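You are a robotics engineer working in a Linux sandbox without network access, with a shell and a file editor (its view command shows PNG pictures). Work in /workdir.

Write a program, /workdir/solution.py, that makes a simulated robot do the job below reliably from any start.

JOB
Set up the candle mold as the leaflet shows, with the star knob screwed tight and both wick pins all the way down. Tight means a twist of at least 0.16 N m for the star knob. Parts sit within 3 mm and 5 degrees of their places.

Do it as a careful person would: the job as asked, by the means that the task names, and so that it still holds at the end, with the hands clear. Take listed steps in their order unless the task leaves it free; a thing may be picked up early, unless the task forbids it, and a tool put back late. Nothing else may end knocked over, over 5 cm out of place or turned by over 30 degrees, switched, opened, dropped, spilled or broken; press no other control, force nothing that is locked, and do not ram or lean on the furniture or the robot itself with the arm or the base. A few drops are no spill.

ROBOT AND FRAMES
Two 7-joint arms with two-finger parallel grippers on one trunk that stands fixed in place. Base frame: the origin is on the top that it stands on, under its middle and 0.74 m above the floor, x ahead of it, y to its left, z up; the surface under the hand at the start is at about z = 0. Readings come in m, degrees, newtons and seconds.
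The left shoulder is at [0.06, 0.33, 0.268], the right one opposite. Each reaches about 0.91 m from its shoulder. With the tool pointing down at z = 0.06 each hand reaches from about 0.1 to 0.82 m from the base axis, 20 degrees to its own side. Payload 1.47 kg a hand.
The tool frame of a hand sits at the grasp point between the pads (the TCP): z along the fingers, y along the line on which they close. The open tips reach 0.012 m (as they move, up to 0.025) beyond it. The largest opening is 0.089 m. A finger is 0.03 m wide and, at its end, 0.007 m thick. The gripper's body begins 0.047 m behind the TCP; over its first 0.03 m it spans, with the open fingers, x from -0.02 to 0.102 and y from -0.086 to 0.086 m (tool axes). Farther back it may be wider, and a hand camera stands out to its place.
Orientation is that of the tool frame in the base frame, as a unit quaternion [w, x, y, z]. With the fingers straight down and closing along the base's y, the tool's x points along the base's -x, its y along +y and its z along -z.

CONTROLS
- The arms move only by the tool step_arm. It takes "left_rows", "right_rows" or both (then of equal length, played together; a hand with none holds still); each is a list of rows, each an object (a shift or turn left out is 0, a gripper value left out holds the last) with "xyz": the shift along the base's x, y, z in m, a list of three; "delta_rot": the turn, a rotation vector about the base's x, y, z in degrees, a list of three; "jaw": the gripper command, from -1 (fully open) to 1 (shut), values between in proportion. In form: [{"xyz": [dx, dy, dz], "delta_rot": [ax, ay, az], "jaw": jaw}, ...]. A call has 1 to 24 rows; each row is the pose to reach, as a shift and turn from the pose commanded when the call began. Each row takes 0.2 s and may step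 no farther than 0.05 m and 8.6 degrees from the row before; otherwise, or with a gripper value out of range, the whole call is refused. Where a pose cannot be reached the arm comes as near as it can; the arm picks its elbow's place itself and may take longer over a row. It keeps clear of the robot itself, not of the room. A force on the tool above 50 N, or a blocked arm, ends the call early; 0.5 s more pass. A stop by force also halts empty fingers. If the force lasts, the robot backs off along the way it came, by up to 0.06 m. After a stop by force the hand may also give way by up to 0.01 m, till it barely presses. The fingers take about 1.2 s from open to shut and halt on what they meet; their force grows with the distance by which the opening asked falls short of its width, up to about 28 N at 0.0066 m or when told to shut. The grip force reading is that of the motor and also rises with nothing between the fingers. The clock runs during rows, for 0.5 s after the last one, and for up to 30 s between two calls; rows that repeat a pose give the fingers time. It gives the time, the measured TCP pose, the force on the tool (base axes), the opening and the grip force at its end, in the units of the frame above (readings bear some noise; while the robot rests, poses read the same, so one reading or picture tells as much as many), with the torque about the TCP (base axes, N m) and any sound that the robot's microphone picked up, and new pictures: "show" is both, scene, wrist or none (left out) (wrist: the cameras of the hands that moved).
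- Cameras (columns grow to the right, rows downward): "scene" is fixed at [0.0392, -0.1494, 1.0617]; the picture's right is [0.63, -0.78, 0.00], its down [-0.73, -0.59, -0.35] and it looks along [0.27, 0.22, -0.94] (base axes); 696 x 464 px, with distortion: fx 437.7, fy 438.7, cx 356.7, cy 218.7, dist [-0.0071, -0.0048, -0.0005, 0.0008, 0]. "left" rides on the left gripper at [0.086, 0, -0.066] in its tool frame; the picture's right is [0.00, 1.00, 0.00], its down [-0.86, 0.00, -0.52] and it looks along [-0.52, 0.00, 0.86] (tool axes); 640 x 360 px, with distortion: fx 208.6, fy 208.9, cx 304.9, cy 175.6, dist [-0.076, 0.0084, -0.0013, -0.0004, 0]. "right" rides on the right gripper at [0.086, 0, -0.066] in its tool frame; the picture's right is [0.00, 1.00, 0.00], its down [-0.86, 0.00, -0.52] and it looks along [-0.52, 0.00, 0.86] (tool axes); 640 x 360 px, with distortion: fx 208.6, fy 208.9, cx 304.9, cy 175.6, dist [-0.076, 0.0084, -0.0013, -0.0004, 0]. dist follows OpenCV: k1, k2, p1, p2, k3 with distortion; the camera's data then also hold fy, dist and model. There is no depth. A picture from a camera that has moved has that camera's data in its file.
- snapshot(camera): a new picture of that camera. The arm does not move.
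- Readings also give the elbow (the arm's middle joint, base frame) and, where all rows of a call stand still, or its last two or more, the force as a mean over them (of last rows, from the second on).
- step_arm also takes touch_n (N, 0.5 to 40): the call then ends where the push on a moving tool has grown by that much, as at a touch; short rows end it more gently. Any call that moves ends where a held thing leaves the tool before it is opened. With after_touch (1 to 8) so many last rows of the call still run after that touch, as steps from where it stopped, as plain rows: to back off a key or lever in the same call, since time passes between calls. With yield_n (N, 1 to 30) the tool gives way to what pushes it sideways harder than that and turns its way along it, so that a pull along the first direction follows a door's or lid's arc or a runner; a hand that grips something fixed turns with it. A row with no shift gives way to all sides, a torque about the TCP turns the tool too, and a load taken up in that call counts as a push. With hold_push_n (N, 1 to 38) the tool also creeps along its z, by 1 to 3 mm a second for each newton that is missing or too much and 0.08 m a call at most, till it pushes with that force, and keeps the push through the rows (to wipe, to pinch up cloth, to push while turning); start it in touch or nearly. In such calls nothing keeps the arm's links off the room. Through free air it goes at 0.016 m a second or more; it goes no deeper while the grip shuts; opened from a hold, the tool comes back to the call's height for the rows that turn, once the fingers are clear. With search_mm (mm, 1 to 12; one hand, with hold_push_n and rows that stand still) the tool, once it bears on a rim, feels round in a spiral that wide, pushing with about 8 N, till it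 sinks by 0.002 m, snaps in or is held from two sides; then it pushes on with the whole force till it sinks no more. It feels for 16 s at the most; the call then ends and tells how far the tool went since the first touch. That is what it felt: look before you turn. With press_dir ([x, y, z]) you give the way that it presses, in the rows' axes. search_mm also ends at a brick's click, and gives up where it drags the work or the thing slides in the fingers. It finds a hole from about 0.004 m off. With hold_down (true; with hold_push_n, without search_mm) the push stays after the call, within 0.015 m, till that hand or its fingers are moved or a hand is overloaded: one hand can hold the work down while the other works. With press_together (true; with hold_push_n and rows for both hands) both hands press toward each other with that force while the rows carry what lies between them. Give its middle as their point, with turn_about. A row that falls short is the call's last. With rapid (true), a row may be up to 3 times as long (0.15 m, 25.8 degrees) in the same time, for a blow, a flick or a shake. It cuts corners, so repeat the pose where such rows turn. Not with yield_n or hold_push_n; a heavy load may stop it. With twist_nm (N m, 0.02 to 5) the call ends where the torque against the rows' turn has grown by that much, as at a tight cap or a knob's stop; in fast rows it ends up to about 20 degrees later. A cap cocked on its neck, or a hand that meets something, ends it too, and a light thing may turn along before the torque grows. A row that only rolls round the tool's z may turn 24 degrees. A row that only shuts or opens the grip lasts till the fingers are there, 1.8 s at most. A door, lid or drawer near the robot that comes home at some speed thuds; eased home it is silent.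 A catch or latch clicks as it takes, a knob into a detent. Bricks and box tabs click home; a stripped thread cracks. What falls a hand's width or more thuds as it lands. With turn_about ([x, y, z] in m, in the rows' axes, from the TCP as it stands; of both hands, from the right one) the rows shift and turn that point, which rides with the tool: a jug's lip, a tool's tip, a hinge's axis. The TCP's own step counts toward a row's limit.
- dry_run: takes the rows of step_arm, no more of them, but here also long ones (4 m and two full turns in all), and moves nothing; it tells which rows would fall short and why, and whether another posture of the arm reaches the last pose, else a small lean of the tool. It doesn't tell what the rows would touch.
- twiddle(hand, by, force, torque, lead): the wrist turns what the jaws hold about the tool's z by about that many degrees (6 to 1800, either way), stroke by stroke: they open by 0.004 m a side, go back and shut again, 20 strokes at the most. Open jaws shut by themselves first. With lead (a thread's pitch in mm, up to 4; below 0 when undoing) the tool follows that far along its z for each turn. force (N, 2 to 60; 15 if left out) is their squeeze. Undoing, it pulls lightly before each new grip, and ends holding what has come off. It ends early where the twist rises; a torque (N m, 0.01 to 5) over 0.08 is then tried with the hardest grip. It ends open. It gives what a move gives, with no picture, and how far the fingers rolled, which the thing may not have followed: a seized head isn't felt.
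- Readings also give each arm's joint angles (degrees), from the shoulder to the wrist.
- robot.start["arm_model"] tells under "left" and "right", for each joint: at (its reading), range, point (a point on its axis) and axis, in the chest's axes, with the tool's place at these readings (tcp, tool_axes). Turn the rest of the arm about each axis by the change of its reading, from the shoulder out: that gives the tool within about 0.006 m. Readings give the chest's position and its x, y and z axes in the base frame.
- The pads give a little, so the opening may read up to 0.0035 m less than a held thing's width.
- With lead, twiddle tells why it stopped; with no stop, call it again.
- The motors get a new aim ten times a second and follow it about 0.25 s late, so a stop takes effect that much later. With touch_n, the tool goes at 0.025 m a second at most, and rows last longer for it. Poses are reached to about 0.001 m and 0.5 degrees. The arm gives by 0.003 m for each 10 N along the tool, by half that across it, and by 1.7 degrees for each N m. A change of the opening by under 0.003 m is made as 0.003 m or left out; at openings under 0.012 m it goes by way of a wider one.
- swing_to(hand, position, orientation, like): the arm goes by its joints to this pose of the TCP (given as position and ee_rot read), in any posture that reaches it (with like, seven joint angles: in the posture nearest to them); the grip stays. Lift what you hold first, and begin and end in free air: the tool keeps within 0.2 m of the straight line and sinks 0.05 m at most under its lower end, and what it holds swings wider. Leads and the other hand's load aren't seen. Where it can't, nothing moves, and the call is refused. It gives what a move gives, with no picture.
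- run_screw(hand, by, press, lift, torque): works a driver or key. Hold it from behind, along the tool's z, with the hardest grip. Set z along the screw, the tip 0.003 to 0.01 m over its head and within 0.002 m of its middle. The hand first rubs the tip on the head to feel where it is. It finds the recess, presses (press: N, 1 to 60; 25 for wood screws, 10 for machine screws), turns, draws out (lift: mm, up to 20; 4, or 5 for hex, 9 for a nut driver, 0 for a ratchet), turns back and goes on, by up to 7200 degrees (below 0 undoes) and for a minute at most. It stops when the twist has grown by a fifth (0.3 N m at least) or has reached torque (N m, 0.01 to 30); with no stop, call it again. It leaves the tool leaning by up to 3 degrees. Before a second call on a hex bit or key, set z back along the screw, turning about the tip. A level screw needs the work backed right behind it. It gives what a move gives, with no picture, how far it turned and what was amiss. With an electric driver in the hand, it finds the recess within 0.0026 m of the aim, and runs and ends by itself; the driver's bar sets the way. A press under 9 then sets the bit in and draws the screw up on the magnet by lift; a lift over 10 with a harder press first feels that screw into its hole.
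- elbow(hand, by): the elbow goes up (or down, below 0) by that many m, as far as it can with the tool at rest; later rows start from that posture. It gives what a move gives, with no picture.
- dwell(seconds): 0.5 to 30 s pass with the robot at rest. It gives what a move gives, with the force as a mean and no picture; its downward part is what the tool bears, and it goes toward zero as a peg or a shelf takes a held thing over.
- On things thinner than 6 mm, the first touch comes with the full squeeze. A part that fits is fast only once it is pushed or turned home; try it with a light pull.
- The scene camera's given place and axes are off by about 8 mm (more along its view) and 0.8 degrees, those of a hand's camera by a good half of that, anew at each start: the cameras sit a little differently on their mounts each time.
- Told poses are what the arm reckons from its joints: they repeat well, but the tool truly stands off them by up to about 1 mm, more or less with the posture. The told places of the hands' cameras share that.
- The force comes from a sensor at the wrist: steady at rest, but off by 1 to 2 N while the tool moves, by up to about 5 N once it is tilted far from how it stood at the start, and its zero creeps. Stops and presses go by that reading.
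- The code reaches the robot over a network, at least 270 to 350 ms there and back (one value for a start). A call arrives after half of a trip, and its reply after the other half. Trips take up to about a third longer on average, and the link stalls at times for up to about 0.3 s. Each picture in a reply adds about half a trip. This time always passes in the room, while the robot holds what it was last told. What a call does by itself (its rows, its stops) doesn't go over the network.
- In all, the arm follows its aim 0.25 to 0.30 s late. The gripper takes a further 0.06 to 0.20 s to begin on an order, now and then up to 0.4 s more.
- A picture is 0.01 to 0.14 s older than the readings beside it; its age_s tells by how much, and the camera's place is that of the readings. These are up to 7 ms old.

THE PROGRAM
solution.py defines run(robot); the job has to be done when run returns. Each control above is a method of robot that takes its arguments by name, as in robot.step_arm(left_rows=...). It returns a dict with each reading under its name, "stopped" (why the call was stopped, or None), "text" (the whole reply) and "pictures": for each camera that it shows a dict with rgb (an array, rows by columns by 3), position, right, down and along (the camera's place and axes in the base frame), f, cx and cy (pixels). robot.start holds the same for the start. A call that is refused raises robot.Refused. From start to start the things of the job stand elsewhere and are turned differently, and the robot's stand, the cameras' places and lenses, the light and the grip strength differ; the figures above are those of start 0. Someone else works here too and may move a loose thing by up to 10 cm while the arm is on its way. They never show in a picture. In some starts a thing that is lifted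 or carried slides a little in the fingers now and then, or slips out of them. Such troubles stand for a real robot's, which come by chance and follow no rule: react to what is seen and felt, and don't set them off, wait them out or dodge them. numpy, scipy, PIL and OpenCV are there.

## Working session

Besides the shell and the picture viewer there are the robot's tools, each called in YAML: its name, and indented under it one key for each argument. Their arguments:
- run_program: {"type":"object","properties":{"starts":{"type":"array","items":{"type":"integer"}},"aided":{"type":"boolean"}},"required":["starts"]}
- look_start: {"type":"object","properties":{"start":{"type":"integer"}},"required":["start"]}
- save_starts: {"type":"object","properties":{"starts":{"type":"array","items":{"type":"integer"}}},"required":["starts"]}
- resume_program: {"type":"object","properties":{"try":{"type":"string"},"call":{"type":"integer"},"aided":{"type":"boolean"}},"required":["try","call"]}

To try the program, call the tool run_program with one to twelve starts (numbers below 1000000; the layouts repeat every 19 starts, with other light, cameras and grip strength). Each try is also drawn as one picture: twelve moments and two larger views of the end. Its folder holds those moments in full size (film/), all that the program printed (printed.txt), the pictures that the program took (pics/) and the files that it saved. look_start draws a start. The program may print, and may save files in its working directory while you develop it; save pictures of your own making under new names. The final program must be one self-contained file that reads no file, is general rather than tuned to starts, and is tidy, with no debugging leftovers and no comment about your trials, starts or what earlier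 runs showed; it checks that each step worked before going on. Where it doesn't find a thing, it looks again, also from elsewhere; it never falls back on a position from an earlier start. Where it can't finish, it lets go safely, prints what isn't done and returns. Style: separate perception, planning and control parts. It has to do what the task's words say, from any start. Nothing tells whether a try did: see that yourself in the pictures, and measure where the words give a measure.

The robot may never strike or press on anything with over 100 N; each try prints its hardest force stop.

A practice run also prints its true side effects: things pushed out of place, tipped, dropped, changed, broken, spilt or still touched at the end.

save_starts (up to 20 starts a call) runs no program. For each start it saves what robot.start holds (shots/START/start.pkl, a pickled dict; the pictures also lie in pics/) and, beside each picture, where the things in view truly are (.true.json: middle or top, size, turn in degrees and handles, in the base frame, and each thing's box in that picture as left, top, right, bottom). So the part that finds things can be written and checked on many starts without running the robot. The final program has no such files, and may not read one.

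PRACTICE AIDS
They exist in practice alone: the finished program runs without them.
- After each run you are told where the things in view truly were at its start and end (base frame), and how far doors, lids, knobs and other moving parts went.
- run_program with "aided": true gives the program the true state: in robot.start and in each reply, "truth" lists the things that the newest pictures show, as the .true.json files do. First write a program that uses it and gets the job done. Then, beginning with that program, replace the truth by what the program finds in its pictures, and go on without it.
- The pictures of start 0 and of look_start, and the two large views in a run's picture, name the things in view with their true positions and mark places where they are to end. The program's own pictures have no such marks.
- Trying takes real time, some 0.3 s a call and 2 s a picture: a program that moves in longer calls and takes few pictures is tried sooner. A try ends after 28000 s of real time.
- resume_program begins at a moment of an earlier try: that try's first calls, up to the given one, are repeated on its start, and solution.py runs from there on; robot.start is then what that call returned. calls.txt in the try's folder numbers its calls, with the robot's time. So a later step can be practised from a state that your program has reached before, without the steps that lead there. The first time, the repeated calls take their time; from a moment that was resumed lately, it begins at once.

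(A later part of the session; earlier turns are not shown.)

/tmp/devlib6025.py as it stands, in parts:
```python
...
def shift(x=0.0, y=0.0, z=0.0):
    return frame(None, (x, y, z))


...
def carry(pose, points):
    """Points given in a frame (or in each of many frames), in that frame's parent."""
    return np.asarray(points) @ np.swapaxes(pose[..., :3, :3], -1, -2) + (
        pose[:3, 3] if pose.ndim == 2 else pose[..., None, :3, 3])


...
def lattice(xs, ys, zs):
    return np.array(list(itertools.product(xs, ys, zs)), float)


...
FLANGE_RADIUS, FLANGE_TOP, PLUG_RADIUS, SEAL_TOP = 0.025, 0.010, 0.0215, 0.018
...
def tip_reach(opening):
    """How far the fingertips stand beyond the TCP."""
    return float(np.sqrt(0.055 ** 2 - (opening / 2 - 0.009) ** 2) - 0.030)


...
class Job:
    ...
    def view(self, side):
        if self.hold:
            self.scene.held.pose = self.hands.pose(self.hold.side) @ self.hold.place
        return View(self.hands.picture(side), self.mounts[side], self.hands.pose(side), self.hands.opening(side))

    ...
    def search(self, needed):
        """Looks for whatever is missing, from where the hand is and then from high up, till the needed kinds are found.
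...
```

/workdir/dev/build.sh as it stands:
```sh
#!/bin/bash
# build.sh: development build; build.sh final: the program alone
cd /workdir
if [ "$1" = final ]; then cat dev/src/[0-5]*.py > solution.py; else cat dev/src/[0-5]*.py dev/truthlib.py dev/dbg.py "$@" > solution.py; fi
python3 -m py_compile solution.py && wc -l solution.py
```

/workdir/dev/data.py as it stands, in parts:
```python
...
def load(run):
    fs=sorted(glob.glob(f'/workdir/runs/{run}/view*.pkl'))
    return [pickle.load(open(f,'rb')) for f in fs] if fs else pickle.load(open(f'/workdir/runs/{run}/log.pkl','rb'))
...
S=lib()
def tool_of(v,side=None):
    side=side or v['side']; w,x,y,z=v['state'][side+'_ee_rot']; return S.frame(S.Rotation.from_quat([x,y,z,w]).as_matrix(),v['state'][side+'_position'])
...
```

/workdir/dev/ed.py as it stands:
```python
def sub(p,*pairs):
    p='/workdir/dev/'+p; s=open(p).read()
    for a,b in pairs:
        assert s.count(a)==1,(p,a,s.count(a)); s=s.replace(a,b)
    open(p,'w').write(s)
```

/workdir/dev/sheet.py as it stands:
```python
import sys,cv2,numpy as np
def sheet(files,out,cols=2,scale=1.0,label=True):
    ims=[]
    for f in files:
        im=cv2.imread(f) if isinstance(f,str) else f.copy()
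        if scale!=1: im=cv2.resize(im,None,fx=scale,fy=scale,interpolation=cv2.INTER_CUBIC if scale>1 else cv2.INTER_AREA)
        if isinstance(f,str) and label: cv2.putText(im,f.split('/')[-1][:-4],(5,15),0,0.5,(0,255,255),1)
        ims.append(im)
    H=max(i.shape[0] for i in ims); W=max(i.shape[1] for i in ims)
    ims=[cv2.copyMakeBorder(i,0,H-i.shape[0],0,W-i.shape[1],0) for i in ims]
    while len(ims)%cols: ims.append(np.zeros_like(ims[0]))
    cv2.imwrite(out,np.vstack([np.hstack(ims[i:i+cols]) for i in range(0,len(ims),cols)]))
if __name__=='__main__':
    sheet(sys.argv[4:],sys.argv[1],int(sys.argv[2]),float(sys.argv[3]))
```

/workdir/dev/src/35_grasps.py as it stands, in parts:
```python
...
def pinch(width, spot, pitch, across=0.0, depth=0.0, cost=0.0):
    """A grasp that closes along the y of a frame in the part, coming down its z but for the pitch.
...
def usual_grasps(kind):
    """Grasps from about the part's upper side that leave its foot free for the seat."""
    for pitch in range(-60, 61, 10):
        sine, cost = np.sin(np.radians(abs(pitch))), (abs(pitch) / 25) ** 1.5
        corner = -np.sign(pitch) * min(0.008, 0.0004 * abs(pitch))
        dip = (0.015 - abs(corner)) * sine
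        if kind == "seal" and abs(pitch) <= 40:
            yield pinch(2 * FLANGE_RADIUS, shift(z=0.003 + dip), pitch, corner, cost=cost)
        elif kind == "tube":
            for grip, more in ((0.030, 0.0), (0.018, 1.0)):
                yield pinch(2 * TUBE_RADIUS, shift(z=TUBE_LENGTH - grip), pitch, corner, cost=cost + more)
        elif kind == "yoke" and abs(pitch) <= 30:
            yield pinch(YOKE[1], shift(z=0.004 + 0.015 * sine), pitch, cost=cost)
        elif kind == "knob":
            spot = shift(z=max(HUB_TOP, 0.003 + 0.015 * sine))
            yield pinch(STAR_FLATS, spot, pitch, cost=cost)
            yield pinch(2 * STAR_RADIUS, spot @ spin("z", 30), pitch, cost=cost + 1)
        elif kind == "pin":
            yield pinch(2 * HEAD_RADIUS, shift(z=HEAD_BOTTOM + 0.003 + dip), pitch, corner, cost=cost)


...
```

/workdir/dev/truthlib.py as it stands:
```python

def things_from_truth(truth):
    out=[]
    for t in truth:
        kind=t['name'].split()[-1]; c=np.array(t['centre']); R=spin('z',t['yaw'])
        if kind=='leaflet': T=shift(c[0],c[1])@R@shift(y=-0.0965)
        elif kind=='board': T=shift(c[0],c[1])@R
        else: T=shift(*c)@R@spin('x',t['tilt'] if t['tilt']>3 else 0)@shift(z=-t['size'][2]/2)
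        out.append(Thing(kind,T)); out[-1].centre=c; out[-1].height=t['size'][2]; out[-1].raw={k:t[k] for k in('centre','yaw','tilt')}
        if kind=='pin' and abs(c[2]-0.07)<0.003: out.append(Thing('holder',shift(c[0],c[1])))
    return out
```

```bash
cd /workdir/dev; export OMP_NUM_THREADS=1; cat > z7.py <<'EOF'
from data import *
import re
rows=[]
for f in sorted(glob.glob('/workdir/runs/02[78]*/log.txt')+glob.glob('/workdir/runs/03[789]*/log.txt')):
    L=open(f).read().split('\n'); cur=None
    for i,l in enumerate(L):
        m=re.match(r">> take \('(\w\w):[lr](-?\d+)",l)
        if m: cur=(m[1],int(m[2]))
        if cur and cur[0]=='se':
            m=re.search(r'view(\d+)',l)
            if m: vn=int(m[1])
            if l.startswith('<< sight'): s=eval(l[9:]); sv=vn
            if l.startswith('<< lower'):
                v=pickle.load(open(f[:-7]+'view%03d.pkl'%sv,'rb')); T=tool_of(v); op=v['state'][v['side']+'_opening']; T[:3,3]=np.array(s[0])/1000
                pad,tip=op/2,S.tip_reach(op); P=S.carry(T,S.lattice((-0.015,0.015),(-pad-0.007,-pad,pad,pad+0.007),(tip,)))
                F=re.search(r'F(\[.*?\])',L[i-1]); rows.append((cur[1],(P[:,2].min()-0.012)*1000,float(l.split()[-1]),op*1000,'stopped' in L[i-2]))
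R=np.array(rows)
for name,k in (('0',R[:,0]==0),('10-20',(abs(R[:,0])>0)&(abs(R[:,0])<25)),('30+',abs(R[:,0])>25)):
    print(name,k.sum(),'clear',np.percentile(R[k,1],(0,10,50,90,100)).round(1),'stays above',np.percentile(R[k,2],(0,10,50,90,100)).round(1),'op',np.percentile(R[k,3],(0,50,100)).round(1),'touch',R[k,4].mean().round(2), 'tips over plate at end',np.percentile(R[k,1]+R[k,2],(0,10,50,90)).round(1))
EOF
python3 z7.py
```

```text
0 49 clear [-0.7  0.6  1.4  3.9 10.1] stays above [-0.7 -0.4  1.1  2.   2.8] op [38.8 45.9 46.8] touch 0.96 tips over plate at end [1.2 2.1 2.5 4.1]
10-20 29 clear [0.2 0.7 1.9 7.7 9.5] stays above [-1.2 -0.7  0.8  2.2  2.5] op [38.8 45.6 46.9] touch 0.97 tips over plate at end [1.9 2.2 2.5 6.7]
30+ 19 clear [-0.1  0.3  1.3  2.7  3.3] stays above [-1.   0.3  1.4  2.6  4.2] op [42.5 45.4 46.4] touch 1.0 tips over plate at end [1.9 2.2 2.3 4. ]
```

```bash
cd /workdir/dev; python3 - <<'EOF'
from ed import sub
sub('src/35_grasps.py',("yield pinch(2 * FLANGE_RADIUS, shift(z=0.003 + dip), pitch, corner, cost=cost)","yield pinch(2 * FLANGE_RADIUS, shift(z=0.0045 + dip), pitch, corner, cost=cost)"))
EOF
./build.sh dev/x_drop.py
```

```text
2350 solution.py
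```

run_program:
  starts: [171,172,173,174,175,176,177,178,179,180,181,182]

```text
start 171: the program ran to its end; ended at 911 s after 340 calls; force stops 0; side effects: none; picture: runs/040_start171/film.png
truly, at the start (base frame, m): mold base middle [0.261, 0.129, 0.062], turned -85.0 degrees; mold seal middle [0.205, 0.283, 0.018], turned -90.0 degrees; mold tube middle [0.265, 0.37, 0.052], turned -90.0 degrees; wick pin middle [0.273, 0.281, 0.07], turned -90.0 degrees; mold seal middle [0.201, -0.083, 0.018], turned -90.0 degrees; mold tube middle [0.382, -0.257, 0.025], turned 7.0 degrees; wick pin middle [0.269, -0.081, 0.07], turned -90.0 degrees; mold yoke middle [0.332, 0.325, 0.018], turned -90.0 degrees; star knob middle [0.19, -0.202, 0.021], turned 169.0 degrees; candle mold leaflet middle [0.532, 0.119, 0.133], turned -82.0 degrees; yoke board middle [0.26, 0.325, 0.025], turned -90.0 degrees; star knob board middle [0.257, -0.125, 0.025], turned -90.0 degrees
truly, at the end (base frame, m): mold base middle [0.261, 0.129, 0.062], turned -85.0 degrees; mold seal middle [0.265, 0.084, 0.019], turned -58.0 degrees; mold tube middle [0.257, 0.173, 0.062], turned -66.0 degrees; wick pin middle [0.265, 0.084, 0.08], turned -34.0 degrees; mold seal middle [0.258, 0.173, 0.019], turned -77.0 degrees; mold tube middle [0.265, 0.084, 0.062], turned -39.0 degrees; wick pin middle [0.258, 0.174, 0.08], turned 30.0 degrees; mold yoke middle [0.261, 0.129, 0.108], turned -85.0 degrees; star knob middle [0.261, 0.129, 0.128], turned 137.0 degrees
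drops {'tube1': 'lift', 'pin-1': 'lift', 'pin1': 'hover'}
At the seal: things at the seal are not as they were.
At the seal: things at the seal are not as they were.
At the tube: the tube slipped out.
At the pin: the pin slipped out.
At the pin: the pin slipped out.
At the pin: no way was found to take the pin.
At the pin: no way was found to take the pin.
At the pin: no way was found to take the pin.
At the pin: no way was found to take the pin.
Not done: a pin is not fitted.
se:l0 se:l0 se:l0 se:l-30 tu:r10 tu:r60 tu:r-30 yo:r0 kn:r0 pi:r0 pi:r0 pi:r0 cpu 210

start 172: the simulator could not run this start; take another

start 173: the program ran to its end; ended at 740 s after 328 calls; force stops 0; side effects: none; picture: runs/040_start173/film.png
truly, at the start (base frame, m): mold base middle [0.493, -0.043, 0.062], turned 7.0 degrees; mold seal middle [0.317, -0.095, 0.018], turned 0.0 degrees; mold tube middle [0.23, -0.035, 0.052], turned 0.0 degrees; wick pin middle [0.319, -0.027, 0.07], turned 0.0 degrees; mold seal middle [0.7, 0.029, 0.018], turned 94.0 degrees; mold tube middle [0.778, -0.114, 0.052], turned -131.0 degrees; wick pin middle [0.681, -0.025, 0.07], turned -5.0 degrees; mold yoke middle [0.275, 0.032, 0.018], turned 0.0 degrees; star knob middle [0.764, 0.008, 0.021], turned 58.0 degrees; candle mold leaflet middle [0.544, 0.224, 0.133], turned -11.0 degrees; yoke board middle [0.275, -0.04, 0.025], turned 0.0 degrees
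truly, at the end (base frame, m): mold base middle [0.499, -0.031, 0.062], turned -3.0 degrees; mold seal middle [0.455, -0.029, 0.019], turned -25.0 degrees; mold tube middle [0.545, -0.033, 0.062], turned 57.0 degrees; wick pin middle [0.454, -0.029, 0.08], turned 46.0 degrees; mold seal middle [0.545, -0.034, 0.019], turned 51.0 degrees; mold tube middle [0.455, -0.029, 0.062], turned -125.0 degrees; wick pin middle [0.544, -0.034, 0.08], turned 130.0 degrees; mold yoke middle [0.499, -0.031, 0.108], turned -4.0 degrees; star knob middle [0.499, -0.031, 0.128], turned 28.0 degrees
drops {'yoke0': 'lift', 'seal-1': 'mold', 'pin1': 'lift'}
At the seal: the left arm was stopped on its way: stopped (left hand): the held thing left the tool; the commanded pose is now the measured one.
At the seal: the seal slipped out.
At the yoke: the yoke slipped out.
At the yoke: the yoke slipped out.
At the pin: the pin slipped out.
The mold is set up.
se:l0 se:l0 se:l0 se:r10 tu:l0 tu:r10 yo:r0 yo:r10 yo:r0 kn:l20* kn:l0 pi:l0 pi:r0 pi:r-45 cpu 58

start 174: the program ran to its end; ended at 580 s after 221 calls; force stops 0; side effects: none; picture: runs/040_start174/film.png
truly, at the start (base frame, m): mold base middle [0.48, -0.043, 0.062], turned 2.0 degrees; mold seal middle [0.267, -0.095, 0.018], turned 0.0 degrees; mold tube middle [0.18, -0.035, 0.052], turned 0.0 degrees; wick pin middle [0.269, -0.027, 0.07], turned 0.0 degrees; mold seal middle [0.662, -0.084, 0.018], turned 120.0 degrees; mold tube middle [0.811, -0.157, 0.024], turned -129.0 degrees; wick pin middle [0.64, -0.028, 0.07], turned 0.0 degrees; mold yoke middle [0.225, 0.032, 0.018], turned 0.0 degrees; star knob middle [0.702, 0.044, 0.021], turned -121.0 degrees; candle mold leaflet middle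 [0.539, 0.223, 0.133], turned -11.0 degrees; yoke board middle [0.225, -0.04, 0.025], turned 0.0 degrees; star knob board middle [0.684, -0.039, 0.025], turned 0.0 degrees
truly, at the end (base frame, m): mold base middle [0.48, -0.043, 0.062], turned 2.0 degrees; mold seal middle [0.525, -0.042, 0.019], turned 7.0 degrees; mold tube middle [0.435, -0.045, 0.063], turned 62.0 degrees; wick pin middle [0.269, -0.027, 0.07], turned 0.0 degrees; mold seal middle [0.435, -0.045, 0.019], turned 27.0 degrees; wick pin middle [0.639, -0.028, 0.07], turned 0.0 degrees; mold yoke middle [0.225, 0.032, 0.018], turned 0.0 degrees; star knob middle [0.702, 0.044, 0.021], turned -121.0 degrees
drops {'tube1': 'lift', 'pin1': 'mid', 'seal-1': 'mid'}
At the seal: it was dropped.
At the tube: things at the tube are not as they were.
At the tube: the tube slipped out.
At the tube: no way was found to take the tube.
At the tube: no way was found to take the tube.
At the tube: no way was found to take the tube.
At the tube: no way was found to take the tube.
Not done: a tube is not fitted, a yoke is not fitted, a knob is not fitted, a pin is not fitted, a pin is not fitted, the knob is not tight.
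se:l0 se:r0 se:r-20 tu:l0 tu:r-45 tu:r-45 cpu 240

start 175: the program ran to its end; ended at 1705 s after 713 calls; force stops 0; side effects: none; picture: runs/040_start175/film.png
truly, at the start (base frame, m): mold base middle [0.48, -0.054, 0.062], turned -18.0 degrees; mold seal middle [0.317, -0.095, 0.018], turned 0.0 degrees; mold tube middle [0.23, -0.035, 0.052], turned 0.0 degrees; wick pin middle [0.319, -0.027, 0.07], turned 0.0 degrees; mold seal middle [0.712, -0.091, 0.018], turned 142.0 degrees; mold tube middle [0.846, 0.093, 0.025], turned -48.0 degrees; wick pin middle [0.681, -0.029, 0.07], turned 0.0 degrees; mold yoke middle [0.275, 0.032, 0.018], turned 0.0 degrees; star knob middle [0.691, 0.026, 0.021], turned -131.0 degrees; candle mold leaflet middle [0.564, 0.189, 0.133], turned -5.0 degrees; star knob board middle [0.725, -0.04, 0.025], turned 0.0 degrees; yoke board middle [0.275, -0.04, 0.025], turned 0.0 degrees
truly, at the end (base frame, m): mold base middle [0.48, -0.054, 0.062], turned -18.0 degrees; mold seal middle [0.437, -0.04, 0.019], turned 29.0 degrees; mold tube middle [0.437, -0.04, 0.062], turned -14.0 degrees; wick pin middle [0.438, -0.04, 0.08], turned 47.0 degrees; mold seal middle [0.523, -0.068, 0.019], turned -128.0 degrees; mold tube middle [0.522, -0.068, 0.062], turned -160.0 degrees; wick pin middle [0.441, -0.2, 0.005], turned 31.0 degrees; mold yoke middle [0.48, -0.054, 0.108], turned -18.0 degrees; star knob middle [0.48, -0.054, 0.128], turned 150.0 degrees
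drops {'pin1': 'lift', 'pin-1': 'mold', 'yoke0': 'lift'}
At the yoke: the yoke slipped out.
At the pin: the pin slipped out.
At the pin: the pin slipped out.
Not done: a pin is not fitted, a pin is not fitted.
se:l0 se:r0 tu:l0 tu:r-45 yo:r0 yo:r0 kn:l0 pi:l0 pi:r0* pi:r90* pi:r90* pi:r90* pi:r75* pi:r75* pi:r75* pi:r75* pi:r75* pi:r75* pi:r75* pi:r75* pi:r90* pi:r90* pi:r90* pi:r90* pi:r90* pi:r75* pi:r90* cpu 969

start 176: the program ran to its end; ended at 638 s after 278 calls; force stops 0; side effects: none; picture: runs/040_start176/film.png
truly, at the start (base frame, m): mold base middle [0.52, 0.053, 0.062], turned -177.0 degrees; mold seal middle [0.683, 0.095, 0.018], turned 180.0 degrees; mold tube middle [0.77, 0.035, 0.052], turned 180.0 degrees; wick pin middle [0.681, 0.027, 0.07], turned 180.0 degrees; mold seal middle [0.317, 0.095, 0.018], turned 180.0 degrees; mold tube middle [0.224, 0.114, 0.052], turned 38.0 degrees; wick pin middle [0.319, 0.027, 0.07], turned 180.0 degrees; mold yoke middle [0.725, -0.032, 0.018], turned 180.0 degrees; star knob middle [0.243, -0.039, 0.021], turned -128.0 degrees; candle mold leaflet middle [0.581, -0.221, 0.133], turned 169.0 degrees; star knob board middle [0.275, 0.04, 0.025], turned 180.0 degrees
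truly, at the end (base frame, m): mold base middle [0.519, 0.055, 0.062], turned -177.0 degrees; mold seal middle [0.475, 0.053, 0.019], turned -125.0 degrees; mold tube middle [0.475, 0.053, 0.062], turned -125.0 degrees; wick pin middle [0.565, 0.057, 0.08], turned -118.0 degrees; mold seal middle [0.565, 0.057, 0.019], turned 60.0 degrees; mold tube middle [0.565, 0.058, 0.062], turned 46.0 degrees; wick pin middle [0.475, 0.053, 0.08], turned -95.0 degrees; mold yoke middle [0.52, 0.055, 0.108], turned -177.0 degrees; star knob middle [0.519, 0.055, 0.128], turned 169.0 degrees
drops {'seal1': 'lift', 'seal-1': 'hover', 'tube1': 'mid'}
At the seal: the seal slipped out.
At the seal: the seal slipped out.
At the seal: things at the seal are not as they were.
At the tube: it was dropped.
The mold is set up.
se:l0 se:l0 se:l10 se:l10 se:l10 tu:l0 tu:l20 tu:l-60 yo:r15 kn:l0 pi:l0 pi:l0 cpu 65

start 177: the program ran to its end; ended at 671 s after 311 calls; force stops 0; side effects: none; picture: runs/040_start177/film.png
truly, at the start (base frame, m): mold base middle [0.517, -0.05, 0.062], turned -5.0 degrees; mold seal middle [0.317, -0.095, 0.018], turned 0.0 degrees; mold tube middle [0.23, -0.035, 0.052], turned 0.0 degrees; wick pin middle [0.319, -0.027, 0.07], turned 0.0 degrees; mold seal middle [0.719, -0.111, 0.018], turned -151.0 degrees; mold tube middle [0.792, 0.02, 0.052], turned 162.0 degrees; wick pin middle [0.69, -0.036, 0.07], turned 9.0 degrees; mold yoke middle [0.275, 0.032, 0.018], turned 0.0 degrees; star knob middle [0.725, 0.026, 0.021], turned 9.0 degrees; candle mold leaflet middle [0.606, 0.357, 0.133], turned 83.0 degrees; yoke board middle [0.275, -0.04, 0.025], turned 0.0 degrees
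truly, at the end (base frame, m): mold base middle [0.517, -0.05, 0.062], turned -5.0 degrees; mold seal middle [0.473, -0.046, 0.019], turned 41.0 degrees; mold tube middle [0.562, -0.055, 0.062], turned 51.0 degrees; wick pin middle [0.562, -0.054, 0.08], turned 44.0 degrees; mold seal middle [0.562, -0.054, 0.019], turned -135.0 degrees; mold tube middle [0.473, -0.046, 0.062], turned 155.0 degrees; wick pin middle [0.473, -0.046, 0.08], turned 63.0 degrees; mold yoke middle [0.517, -0.05, 0.108], turned -5.0 degrees; star knob middle [0.517, -0.05, 0.128], turned 41.0 degrees
drops {'seal1': 'lift', 'tube-1': 'mold', 'knob0': 'mold'}
At the seal: the seal slipped out.
At the seal: things at the seal are not as they were.
At the seal: the left arm was stopped on its way: stopped (left hand): the held thing left the tool; the commanded pose is now the measured one.
At the tube: the tube slipped out.
At the knob: the knob slipped out.
The mold is set up.
se:r0 se:l0 se:l0 se:l0 se:l0 tu:l0 tu:l0 tu:l20 yo:l0 kn:l10* kn:r10* kn:r0 pi:l0 pi:r0 cpu 49

start 178: the program ran to its end; ended at 754 s after 306 calls; force stops 0; side effects: none; picture: runs/040_start178/film.png
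truly, at the start (base frame, m): mold base middle [0.25, 0.12, 0.062], turned -63.0 degrees; mold seal middle [0.205, 0.283, 0.018], turned -90.0 degrees; mold tube middle [0.265, 0.37, 0.052], turned -90.0 degrees; wick pin middle [0.273, 0.281, 0.07], turned -90.0 degrees; mold seal middle [0.177, -0.169, 0.018], turned -154.0 degrees; mold tube middle [0.252, -0.175, 0.052], turned 81.0 degrees; wick pin middle [0.271, -0.081, 0.07], turned -90.0 degrees; mold yoke middle [0.332, 0.325, 0.018], turned -90.0 degrees; star knob middle [0.224, -0.094, 0.021], turned -164.0 degrees; star knob board middle [0.26, -0.125, 0.025], turned -90.0 degrees; candle mold leaflet middle [0.505, 0.151, 0.133], turned -83.0 degrees; yoke board middle [0.26, 0.325, 0.025], turned -90.0 degrees
truly, at the end (base frame, m): mold base middle [0.254, 0.122, 0.062], turned -63.0 degrees; mold seal middle [0.274, 0.082, 0.019], turned -104.0 degrees; mold tube middle [0.233, 0.162, 0.062], turned -84.0 degrees; wick pin middle [0.234, 0.163, 0.08], turned -176.0 degrees; mold tube middle [0.274, 0.083, 0.062], turned -74.0 degrees; wick pin middle [0.275, 0.083, 0.08], turned -22.0 degrees; mold yoke middle [0.254, 0.122, 0.108], turned -63.0 degrees; star knob middle [0.254, 0.122, 0.128], turned -137.0 degrees
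drops {'tube-1': 'mid', 'knob0': 'lift', 'seal-1': 'mid'}
At the seal: it was dropped.
At the tube: it was dropped.
At the knob: the knob slipped out.
The mold is set up.
se:l10 se:r0 se:l40 tu:l0 tu:r10 tu:r60 yo:r0 kn:l0 kn:r20* kn:l0 pi:r0 pi:l0 cpu 101

start 179: the program ran to its end; ended at 674 s after 271 calls; force stops 0; side effects: none; picture: runs/040_start179/film.png
truly, at the start (base frame, m): mold base middle [0.25, 0.118, 0.062], turned -73.0 degrees; mold seal middle [0.205, 0.283, 0.018], turned -90.0 degrees; mold tube middle [0.265, 0.37, 0.052], turned -90.0 degrees; wick pin middle [0.273, 0.281, 0.07], turned -90.0 degrees; mold seal middle [0.163, -0.13, 0.018], turned 144.0 degrees; mold tube middle [0.377, -0.259, 0.024], turned -147.0 degrees; wick pin middle [0.271, -0.081, 0.07], turned -90.0 degrees; mold yoke middle [0.332, 0.325, 0.018], turned -90.0 degrees; star knob middle [0.34, -0.111, 0.021], turned -33.0 degrees; candle mold leaflet middle [0.505, -0.004, 0.133], turned -91.0 degrees; yoke board middle [0.26, 0.325, 0.025], turned -90.0 degrees; star knob board middle [0.26, -0.125, 0.025], turned -90.0 degrees
truly, at the end (base frame, m): mold base middle [0.252, 0.121, 0.062], turned -71.0 degrees; mold seal middle [0.267, 0.079, 0.019], turned -114.0 degrees; mold tube middle [0.238, 0.164, 0.062], turned -88.0 degrees; wick pin middle [0.267, 0.079, 0.08], turned 163.0 degrees; mold seal middle [0.238, 0.164, 0.019], turned -34.0 degrees; mold tube middle [0.267, 0.079, 0.062], turned -2.0 degrees; wick pin middle [0.238, 0.164, 0.08], turned -4.0 degrees; mold yoke middle [0.252, 0.121, 0.108], turned -71.0 degrees; star knob middle [0.252, 0.121, 0.128], turned -72.0 degrees
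drops {'seal-1': 'lift', 'pin-1': 'lift', 'tube-1': 'lift'}
At the seal: the seal slipped out.
At the tube: the tube slipped out.
At the pin: the pin slipped out.
The mold is set up.
se:l0 se:l0 se:l40 tu:r10 tu:r10 tu:r-30 yo:r0 kn:l0 pi:r0 pi:l0 pi:l-45 cpu 94

start 180: the program ran to its end; ended at 732 s after 316 calls; force stops 0; side effects: none; picture: runs/040_start180/film.png
truly, at the start (base frame, m): mold base middle [0.488, -0.04, 0.062], turned -27.0 degrees; mold seal middle [0.317, -0.095, 0.018], turned 0.0 degrees; mold tube middle [0.23, -0.035, 0.052], turned 0.0 degrees; wick pin middle [0.319, -0.027, 0.07], turned 0.0 degrees; mold seal middle [0.683, -0.095, 0.018], turned 0.0 degrees; mold tube middle [0.805, 0.018, 0.052], turned -86.0 degrees; wick pin middle [0.681, -0.027, 0.07], turned 0.0 degrees; mold yoke middle [0.275, 0.032, 0.018], turned 0.0 degrees; star knob middle [0.725, 0.028, 0.021], turned 0.0 degrees; candle mold leaflet middle [0.549, 0.199, 0.133], turned -9.0 degrees; yoke board middle [0.275, -0.04, 0.025], turned 0.0 degrees
truly, at the end (base frame, m): mold base middle [0.488, -0.04, 0.062], turned -27.0 degrees; mold seal middle [0.448, -0.02, 0.019], turned 18.0 degrees; mold tube middle [0.528, -0.061, 0.062], turned 34.0 degrees; wick pin middle [0.528, -0.061, 0.08], turned 24.0 degrees; mold seal middle [0.528, -0.061, 0.019], turned 16.0 degrees; mold tube middle [0.448, -0.02, 0.062], turned -132.0 degrees; wick pin middle [0.449, -0.02, 0.08], turned 97.0 degrees; mold yoke middle [0.488, -0.041, 0.108], turned -27.0 degrees; star knob middle [0.488, -0.04, 0.128], turned -45.0 degrees
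drops {'seal1': 'mold', 'knob0': 'mid', 'tube1': 'hover'}
At the seal: the seal slipped out.
At the knob: it was dropped.
The mold is set up.
se:r0 se:l0 se:l0 tu:l0 tu:l30 yo:l0 kn:l10* kn:l0 kn:r150* kn:r60* kn:l0 pi:l0 pi:r0 cpu 86

start 181: the program ran to its end; ended at 594 s after 278 calls; force stops 0; side effects: none; picture: runs/040_start181/film.png
truly, at the start (base frame, m): mold base middle [0.26, 0.125, 0.062], turned -113.0 degrees; mold seal middle [0.205, 0.283, 0.018], turned -90.0 degrees; mold tube middle [0.265, 0.37, 0.052], turned -90.0 degrees; wick pin middle [0.273, 0.281, 0.07], turned -90.0 degrees; mold seal middle [0.363, -0.201, 0.016], turned 103.0 degrees; mold tube middle [0.247, -0.267, 0.024], turned -179.0 degrees; wick pin middle [0.271, -0.081, 0.07], turned -90.0 degrees; mold yoke middle [0.332, 0.325, 0.018], turned -90.0 degrees; star knob middle [0.169, -0.191, 0.021], turned 149.0 degrees; candle mold leaflet middle [0.518, 0.163, 0.133], turned -89.0 degrees; star knob board middle [0.26, -0.125, 0.025], turned -90.0 degrees; yoke board middle [0.26, 0.325, 0.025], turned -90.0 degrees
truly, at the end (base frame, m): mold base middle [0.26, 0.125, 0.062], turned -113.0 degrees; mold seal middle [0.277, 0.166, 0.019], turned 35.0 degrees; mold tube middle [0.242, 0.084, 0.063], turned -105.0 degrees; wick pin middle [0.273, 0.281, 0.07], turned -90.0 degrees; mold seal middle [0.242, 0.083, 0.019], turned 144.0 degrees; mold tube middle [0.278, 0.165, 0.063], turned 118.0 degrees; wick pin middle [0.271, -0.081, 0.07], turned -90.0 degrees; mold yoke middle [0.26, 0.124, 0.108], turned -113.0 degrees; star knob middle [0.169, -0.191, 0.021], turned 150.0 degrees
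drops {'yoke0': 'mold', 'tube1': 'hover', 'seal-1': 'hover'}
At the seal: the seal slipped out.
At the tube: the right hand did not arrive: it fell short.
At the yoke: the yoke slipped out.
At the yoke: no yoke was found.
At the yoke: no yoke was found.
At the yoke: no yoke was found.
At the yoke: no yoke was found.
Not done: a yoke is not fitted, a knob is not fitted, a pin is not fitted, a pin is not fitted, the knob is not tight.
se:r10 se:r0 se:l-40 tu:r10 tu:r-30 tu:l0 yo:r0 cpu 108

start 182: the program ran to its end; ended at 844 s after 344 calls; force stops 0; side effects: none; picture: runs/040_start182/film.png
truly, at the start (base frame, m): mold base middle [0.482, -0.049, 0.062], turned 1.0 degrees; mold seal middle [0.317, -0.095, 0.018], turned 0.0 degrees; mold tube middle [0.23, -0.035, 0.052], turned 0.0 degrees; wick pin middle [0.319, -0.027, 0.07], turned 0.0 degrees; mold seal middle [0.727, -0.124, 0.018], turned 59.0 degrees; mold tube middle [0.743, -0.033, 0.052], turned 50.0 degrees; wick pin middle [0.681, -0.029, 0.07], turned 0.0 degrees; mold yoke middle [0.275, 0.032, 0.018], turned 0.0 degrees; star knob middle [0.762, 0.043, 0.021], turned 101.0 degrees; candle mold leaflet middle [0.599, 0.2, 0.133], turned 4.0 degrees; yoke board middle [0.275, -0.04, 0.025], turned 0.0 degrees
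truly, at the end (base frame, m): mold base middle [0.482, -0.049, 0.062], turned 1.0 degrees; mold seal middle [0.527, -0.048, 0.019], turned 14.0 degrees; mold tube middle [0.527, -0.048, 0.062], turned 2.0 degrees; wick pin middle [0.437, -0.05, 0.08], turned 161.0 degrees; mold seal middle [0.437, -0.05, 0.019], turned 24.0 degrees; mold tube middle [0.437, -0.05, 0.062], turned 53.0 degrees; wick pin middle [0.527, -0.048, 0.08], turned 61.0 degrees; mold yoke middle [0.482, -0.049, 0.108], turned 1.0 degrees; star knob middle [0.482, -0.049, 0.128], turned -71.0 degrees
drops {'pin1': 'mold', 'yoke0': 'lift', 'pin-1': 'lift'}
At the yoke: the yoke slipped out.
At the pin: the pin slipped out.
At the pin: things at the pin are not as they were.
At the pin: things at the pin are not as they were.
At the pin: things at the pin are not as they were.
At the pin: things at the pin are not as they were.
At the pin: the pin slipped out.
At the pin: the pin does not sit in its place.
At the pin: no way was found to take the pin.
At the pin: no way was found to take the pin.
At the pin: no way was found to take the pin.
Not done: a pin is not fitted.
se:r10 se:r0 tu:l0 tu:r10 yo:r0 yo:r0 kn:l10* kn:l0 pi:l0 pi:r0 pi:r90* pi:l0 pi:r85* pi:r90* pi:r90* pi:l-60 cpu 142
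```

```bash
cd /workdir; for s in 171 174 175 181 182; do echo "=== $s"; grep -E "DROP|take \(|<< search|left the tool|!! (take|deliver|fetch)|SOUND" runs/040_start$s/log.txt | cut -c1-190 | awk '/DROP/{f=1} f' | head -32; done
```

```text
=== 171
## DROP tube [377.3, -230.9, 187.1]
   c109 t238 step_ r 1x jaw=-0.5  -> [377.7, -230.7, 187.0] F[0.1, 0.2, 0.2] Tz0.01 op66.9/0  SOUND thud
!! take Moved the tube slipped out
<< search [('base', [261.0, 128.0, 68.0], 0), ('tube', [449.0, -136.0, 25.0], 90)]
>> take ('tu:r-30', 5.8)
>> take ('yo:r0', 3.1)
>> take ('kn:r0', 6.3)
>> take ('pi:r0', 1.2)
## DROP pin [273.8, 281.7, 269.9]
   c219 t570 step_ r 1x jaw=0.28  -> [273.7, 280.9, 269.1] F[0.0, 0.0, 0.3] Tz0.0 op31.5/0  SOUND thud
!! take Moved the pin slipped out
<< search [('base', [261.0, 128.0, 68.0], 0), ('pin', [271.0, -81.0, 69.0], 1), ('pin', [270.0, 277.0, 70.0], 0)]
>> take ('pi:r0', 1.4)
>> take ('pi:r0', 1.1)
## DROP pin [264.8, 85.2, 266.1]
   c259 t634 step_ r 1x jaw=0.28  -> [265.1, 85.0, 266.2] F[0.2, 0.2, 0.1] Tz0.0 op31.5/0  SOUND thud
!! deliver Moved the pin slipped out
<< search [('base', [261.0, 129.0, 68.0], 0), ('pin', [265.0, 80.0, 70.0], 0)]
!! fetch Stuck no way was found to take the pin
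<< search [('base', [261.0, 129.0, 68.0], 0), ('pin', [264.0, 83.0, 70.0], 0)]
!! fetch Stuck no way was found to take the pin
<< search [('base', [261.0, 129.0, 68.0], 0), ('pin', [264.0, 84.0, 70.0], 0)]
!! fetch Stuck no way was found to take the pin
<< search [('base', [261.0, 129.0, 68.0], 0), ('pin', [264.0, 84.0, 70.0], 0)]
!! fetch Stuck no way was found to take the pin
=== 174
## DROP seal [351.9, -78.7, 176.2]
   c42 t100 step_ l 1x jaw=-0.53  -> [352.0, -79.0, 176.5] F[-0.4, 0.0, -0.2] Tz0.0 op68.0/0  SOUND thud
!! deliver Trouble it was dropped
<< search [('base', [481.0, -43.0, 68.0], 0), ('seal', [662.0, -83.0, 18.0], 0), ('seal', [387.0, -23.0, 16.0], 26)]
>> take ('se:r0', 2.0)
>> take ('se:r-20', 2.9)
>> take ('tu:l0', 0.7)
>> take ('tu:r-45', 5.2)
!! take Moved things at the tube are not as they were
>> take ('tu:r-45', 4.9)
   c121 t237 step_ r 5x xyz=[0.0, 0.0, 143.6] delta_rot=[0.26, 0.07, 1.21]  -> [786.5, -137.6, 179.5] F[0.2, 0.1, -0.5] Tz-0.01 op20.9/1 stopped in row 5 (right hand): the held thing left th
!! take Moved the tube slipped out
   c124 t241 step_ r 1x jaw=-0.5  -> [787.8, -137.9, 179.8] F[0.0, 0.4, -0.4] Tz0.0 op66.8/0  SOUND thud
<< search [('base', [481.0, -43.0, 68.0], 0), ('tube', [419.0, -40.0, 24.0], 91)]
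!! fetch Stuck no way was found to take the tube
<< search [('base', [481.0, -43.0, 68.0], 0), ('tube', [419.0, -41.0, 24.0], 90)]
!! fetch Stuck no way was found to take the tube
<< search [('base', [481.0, -43.0, 68.0], 0), ('tube', [419.0, -41.0, 24.0], 91)]
!! fetch Stuck no way was found to take the tube
<< search [('base', [481.0, -43.0, 68.0], 0), ('tube', [419.0, -41.0, 24.0], 90)]
!! fetch Stuck no way was found to take the tube
=== 175
## DROP yoke [274.7, 32.2, 174.9]
   c128 t260 step_ r 1x jaw=0.15  -> [274.7, 32.4, 174.9] F[-0.1, 0.2, 0.3] Tz0.0 op38.4/0  SOUND thud
!! take Moved the yoke slipped out
<< search [('base', [479.0, -54.0, 68.0], 0), ('yoke', [263.0, 38.0, 18.0], 0)]
>> take ('yo:r0', 2.3)
>> take ('kn:l0', 0.9)
>> take ('pi:l0', 1.0)
## DROP pin [436.6, -40.1, 269.0]
!! deliver Moved the pin slipped out
<< search [('base', [480.0, -54.0, 68.0], 0), ('pin', [682.0, -29.0, 69.0], 1), ('pin', [435.0, -39.0, 70.0], 0)]
>> take ('pi:r0*', 0.6)
>> take ('pi:r90*', 4.9)
   c233 t607 step_ r 5x xyz=[0.0, 0.0, 146.9] delta_rot=[0.16, -0.09, 1.76]  -> [521.3, -175.2, 177.1] F[-0.4, -0.1, -0.2] Tz-0.01 op0.0/19 stopped in row 5 (right hand): the held thing left
!! take Moved the pin slipped out
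<< search [('base', [480.0, -54.0, 68.0], 0), ('pin', [435.0, -39.0, 70.0], 0), ('pin', [466.0, -204.0, 7.0], 88)]
>> take ('pi:r90*', 5.1)
<< search [('base', [479.0, -54.0, 68.0], 0), ('pin', [435.0, -39.0, 70.0], 0), ('pin', [457.0, -199.0, 7.0], 88)]
>> take ('pi:r90*', 5.0)
<< search [('base', [481.0, -53.0, 67.0], 0), ('pin', [435.0, -39.0, 70.0], 0), ('pin', [500.0, -238.0, 6.0], 86)]
>> take ('pi:r75*', 5.1)
<< search [('base', [480.0, -53.0, 68.0], 0), ('pin', [435.0, -39.0, 70.0], 0), ('pin', [439.0, -199.0, 6.0], 85)]
>> take ('pi:r75*', 5.0)
<< search [('base', [481.0, -53.0, 67.0], 0), ('pin', [435.0, -39.0, 70.0], 0), ('pin', [499.0, -240.0, 6.0], 85)]
>> take ('pi:r75*', 5.0)
<< search [('base', [479.0, -53.0, 68.0], 0), ('pin', [435.0, -39.0, 70.0], 0), ('pin', [439.0, -200.0, 6.0], 86)]
>> take ('pi:r75*', 5.0)
<< search [('base', [481.0, -53.0, 67.0], 0), ('pin', [435.0, -39.0, 70.0], 0), ('pin', [499.0, -239.0, 6.0], 86)]
>> take ('pi:r75*', 5.0)
<< search [('base', [479.0, -54.0, 68.0], 0), ('pin', [435.0, -39.0, 70.0], 0), ('pin', [439.0, -201.0, 6.0], 86)]
>> take ('pi:r75*', 5.0)
<< search [('base', [481.0, -54.0, 68.0], 0), ('pin', [435.0, -39.0, 70.0], 0), ('pin', [498.0, -240.0, 6.0], 86)]
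>> take ('pi:r75*', 5.0)
=== 181
## DROP seal [241.6, 83.3, 52.0]
!! deliver Moved the seal slipped out
   c43 t99 step_ r 5x xyz=[0.4, -0.5, 121.1] delta_rot=[0.07, -0.17, -0.1]  -> [241.0, 81.9, 112.2] F[0.7, 0.2, 0.4] Tz-0.01 op0.0/23 stopped in row 4 (right hand): the held thing left the t
<< search [('base', [259.0, 125.0, 68.0], 0), ('seal', [205.0, 283.0, 18.0], 0), ('seal', [243.0, 84.0, 21.0], 0)]
>> take ('se:r0', 1.8)
>> take ('se:l-40', 7.2)
>> take ('tu:r10', 1.2)
>> take ('tu:r-30', 6.6)
## DROP tube [280.1, 168.1, 116.0]
!! deliver Trouble the right hand did not arrive: it fell short
>> take ('tu:l0', 1.1)
>> take ('yo:r0', 3.1)
## DROP yoke [260.0, 123.9, 175.4]
!! deliver Moved the yoke slipped out
<< search [('base', [260.0, 124.0, 68.0], 0)]
<< search [('base', [260.0, 124.0, 68.0], 0)]
<< search [('base', [260.0, 124.0, 68.0], 0)]
<< search [('base', [260.0, 124.0, 68.0], 0)]
=== 182
## DROP yoke [275.9, 31.8, 174.2]
   c122 t231 step_ r 1x jaw=0.15  -> [276.3, 32.3, 174.6] F[-0.1, -0.2, -0.5] Tz-0.01 op38.4/0  SOUND thud
!! take Moved the yoke slipped out
<< search [('base', [483.0, -49.0, 68.0], 0), ('yoke', [276.0, 27.0, 18.0], 0)]
>> take ('yo:r0', 2.4)
>> take ('kn:l10*', 3.8)
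>> take ('kn:l0', 0.7)
>> take ('pi:l0', 1.0)
## DROP pin [317.8, -27.5, 268.6]
   c213 t509 step_ l 1x jaw=0.28  -> [317.9, -27.9, 268.8] F[-0.4, 0.5, 0.4] Tz0.01 op31.5/0  SOUND thud
!! take Moved the pin slipped out
<< search [('base', [481.0, -50.0, 68.0], 0), ('pin', [679.0, -31.0, 69.0], 1), ('pin', [287.0, -38.0, 16.0], 87)]
>> take ('pi:r0', 1.1)
>> take ('pi:r90*', 6.7)
!! take Moved things at the pin are not as they were
>> take ('pi:l0', 1.3)
!! take Moved things at the pin are not as they were
>> take ('pi:r85*', 6.5)
!! take Moved things at the pin are not as they were
>> take ('pi:r90*', 5.5)
!! take Moved things at the pin are not as they were
>> take ('pi:r90*', 6.6)
## DROP pin [440.2, -203.1, 174.5]
   c269 t636 step_ r 1x jaw=0.51  -> [440.3, -202.9, 175.6] F[-0.2, 0.3, -0.2] Tz-0.04 op22.1/0  SOUND thud
!! deliver Moved the pin slipped out
<< search [('base', [482.0, -49.0, 68.0], 0), ('pin', [453.0, -226.0, 7.0], 87)]
>> take ('pi:l-60', 10.3)
!! deliver Trouble the pin does not sit in its place
<< search [('base', [486.0, -50.0, 68.0], 0), ('pin', [436.0, -51.0, 70.0], 0)]
!! fetch Stuck no way was found to take the pin
<< search [('base', [486.0, -50.0, 68.0], 0), ('pin', [437.0, -51.0, 70.0], 0)]
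!! fetch Stuck no way was found to take the pin
```

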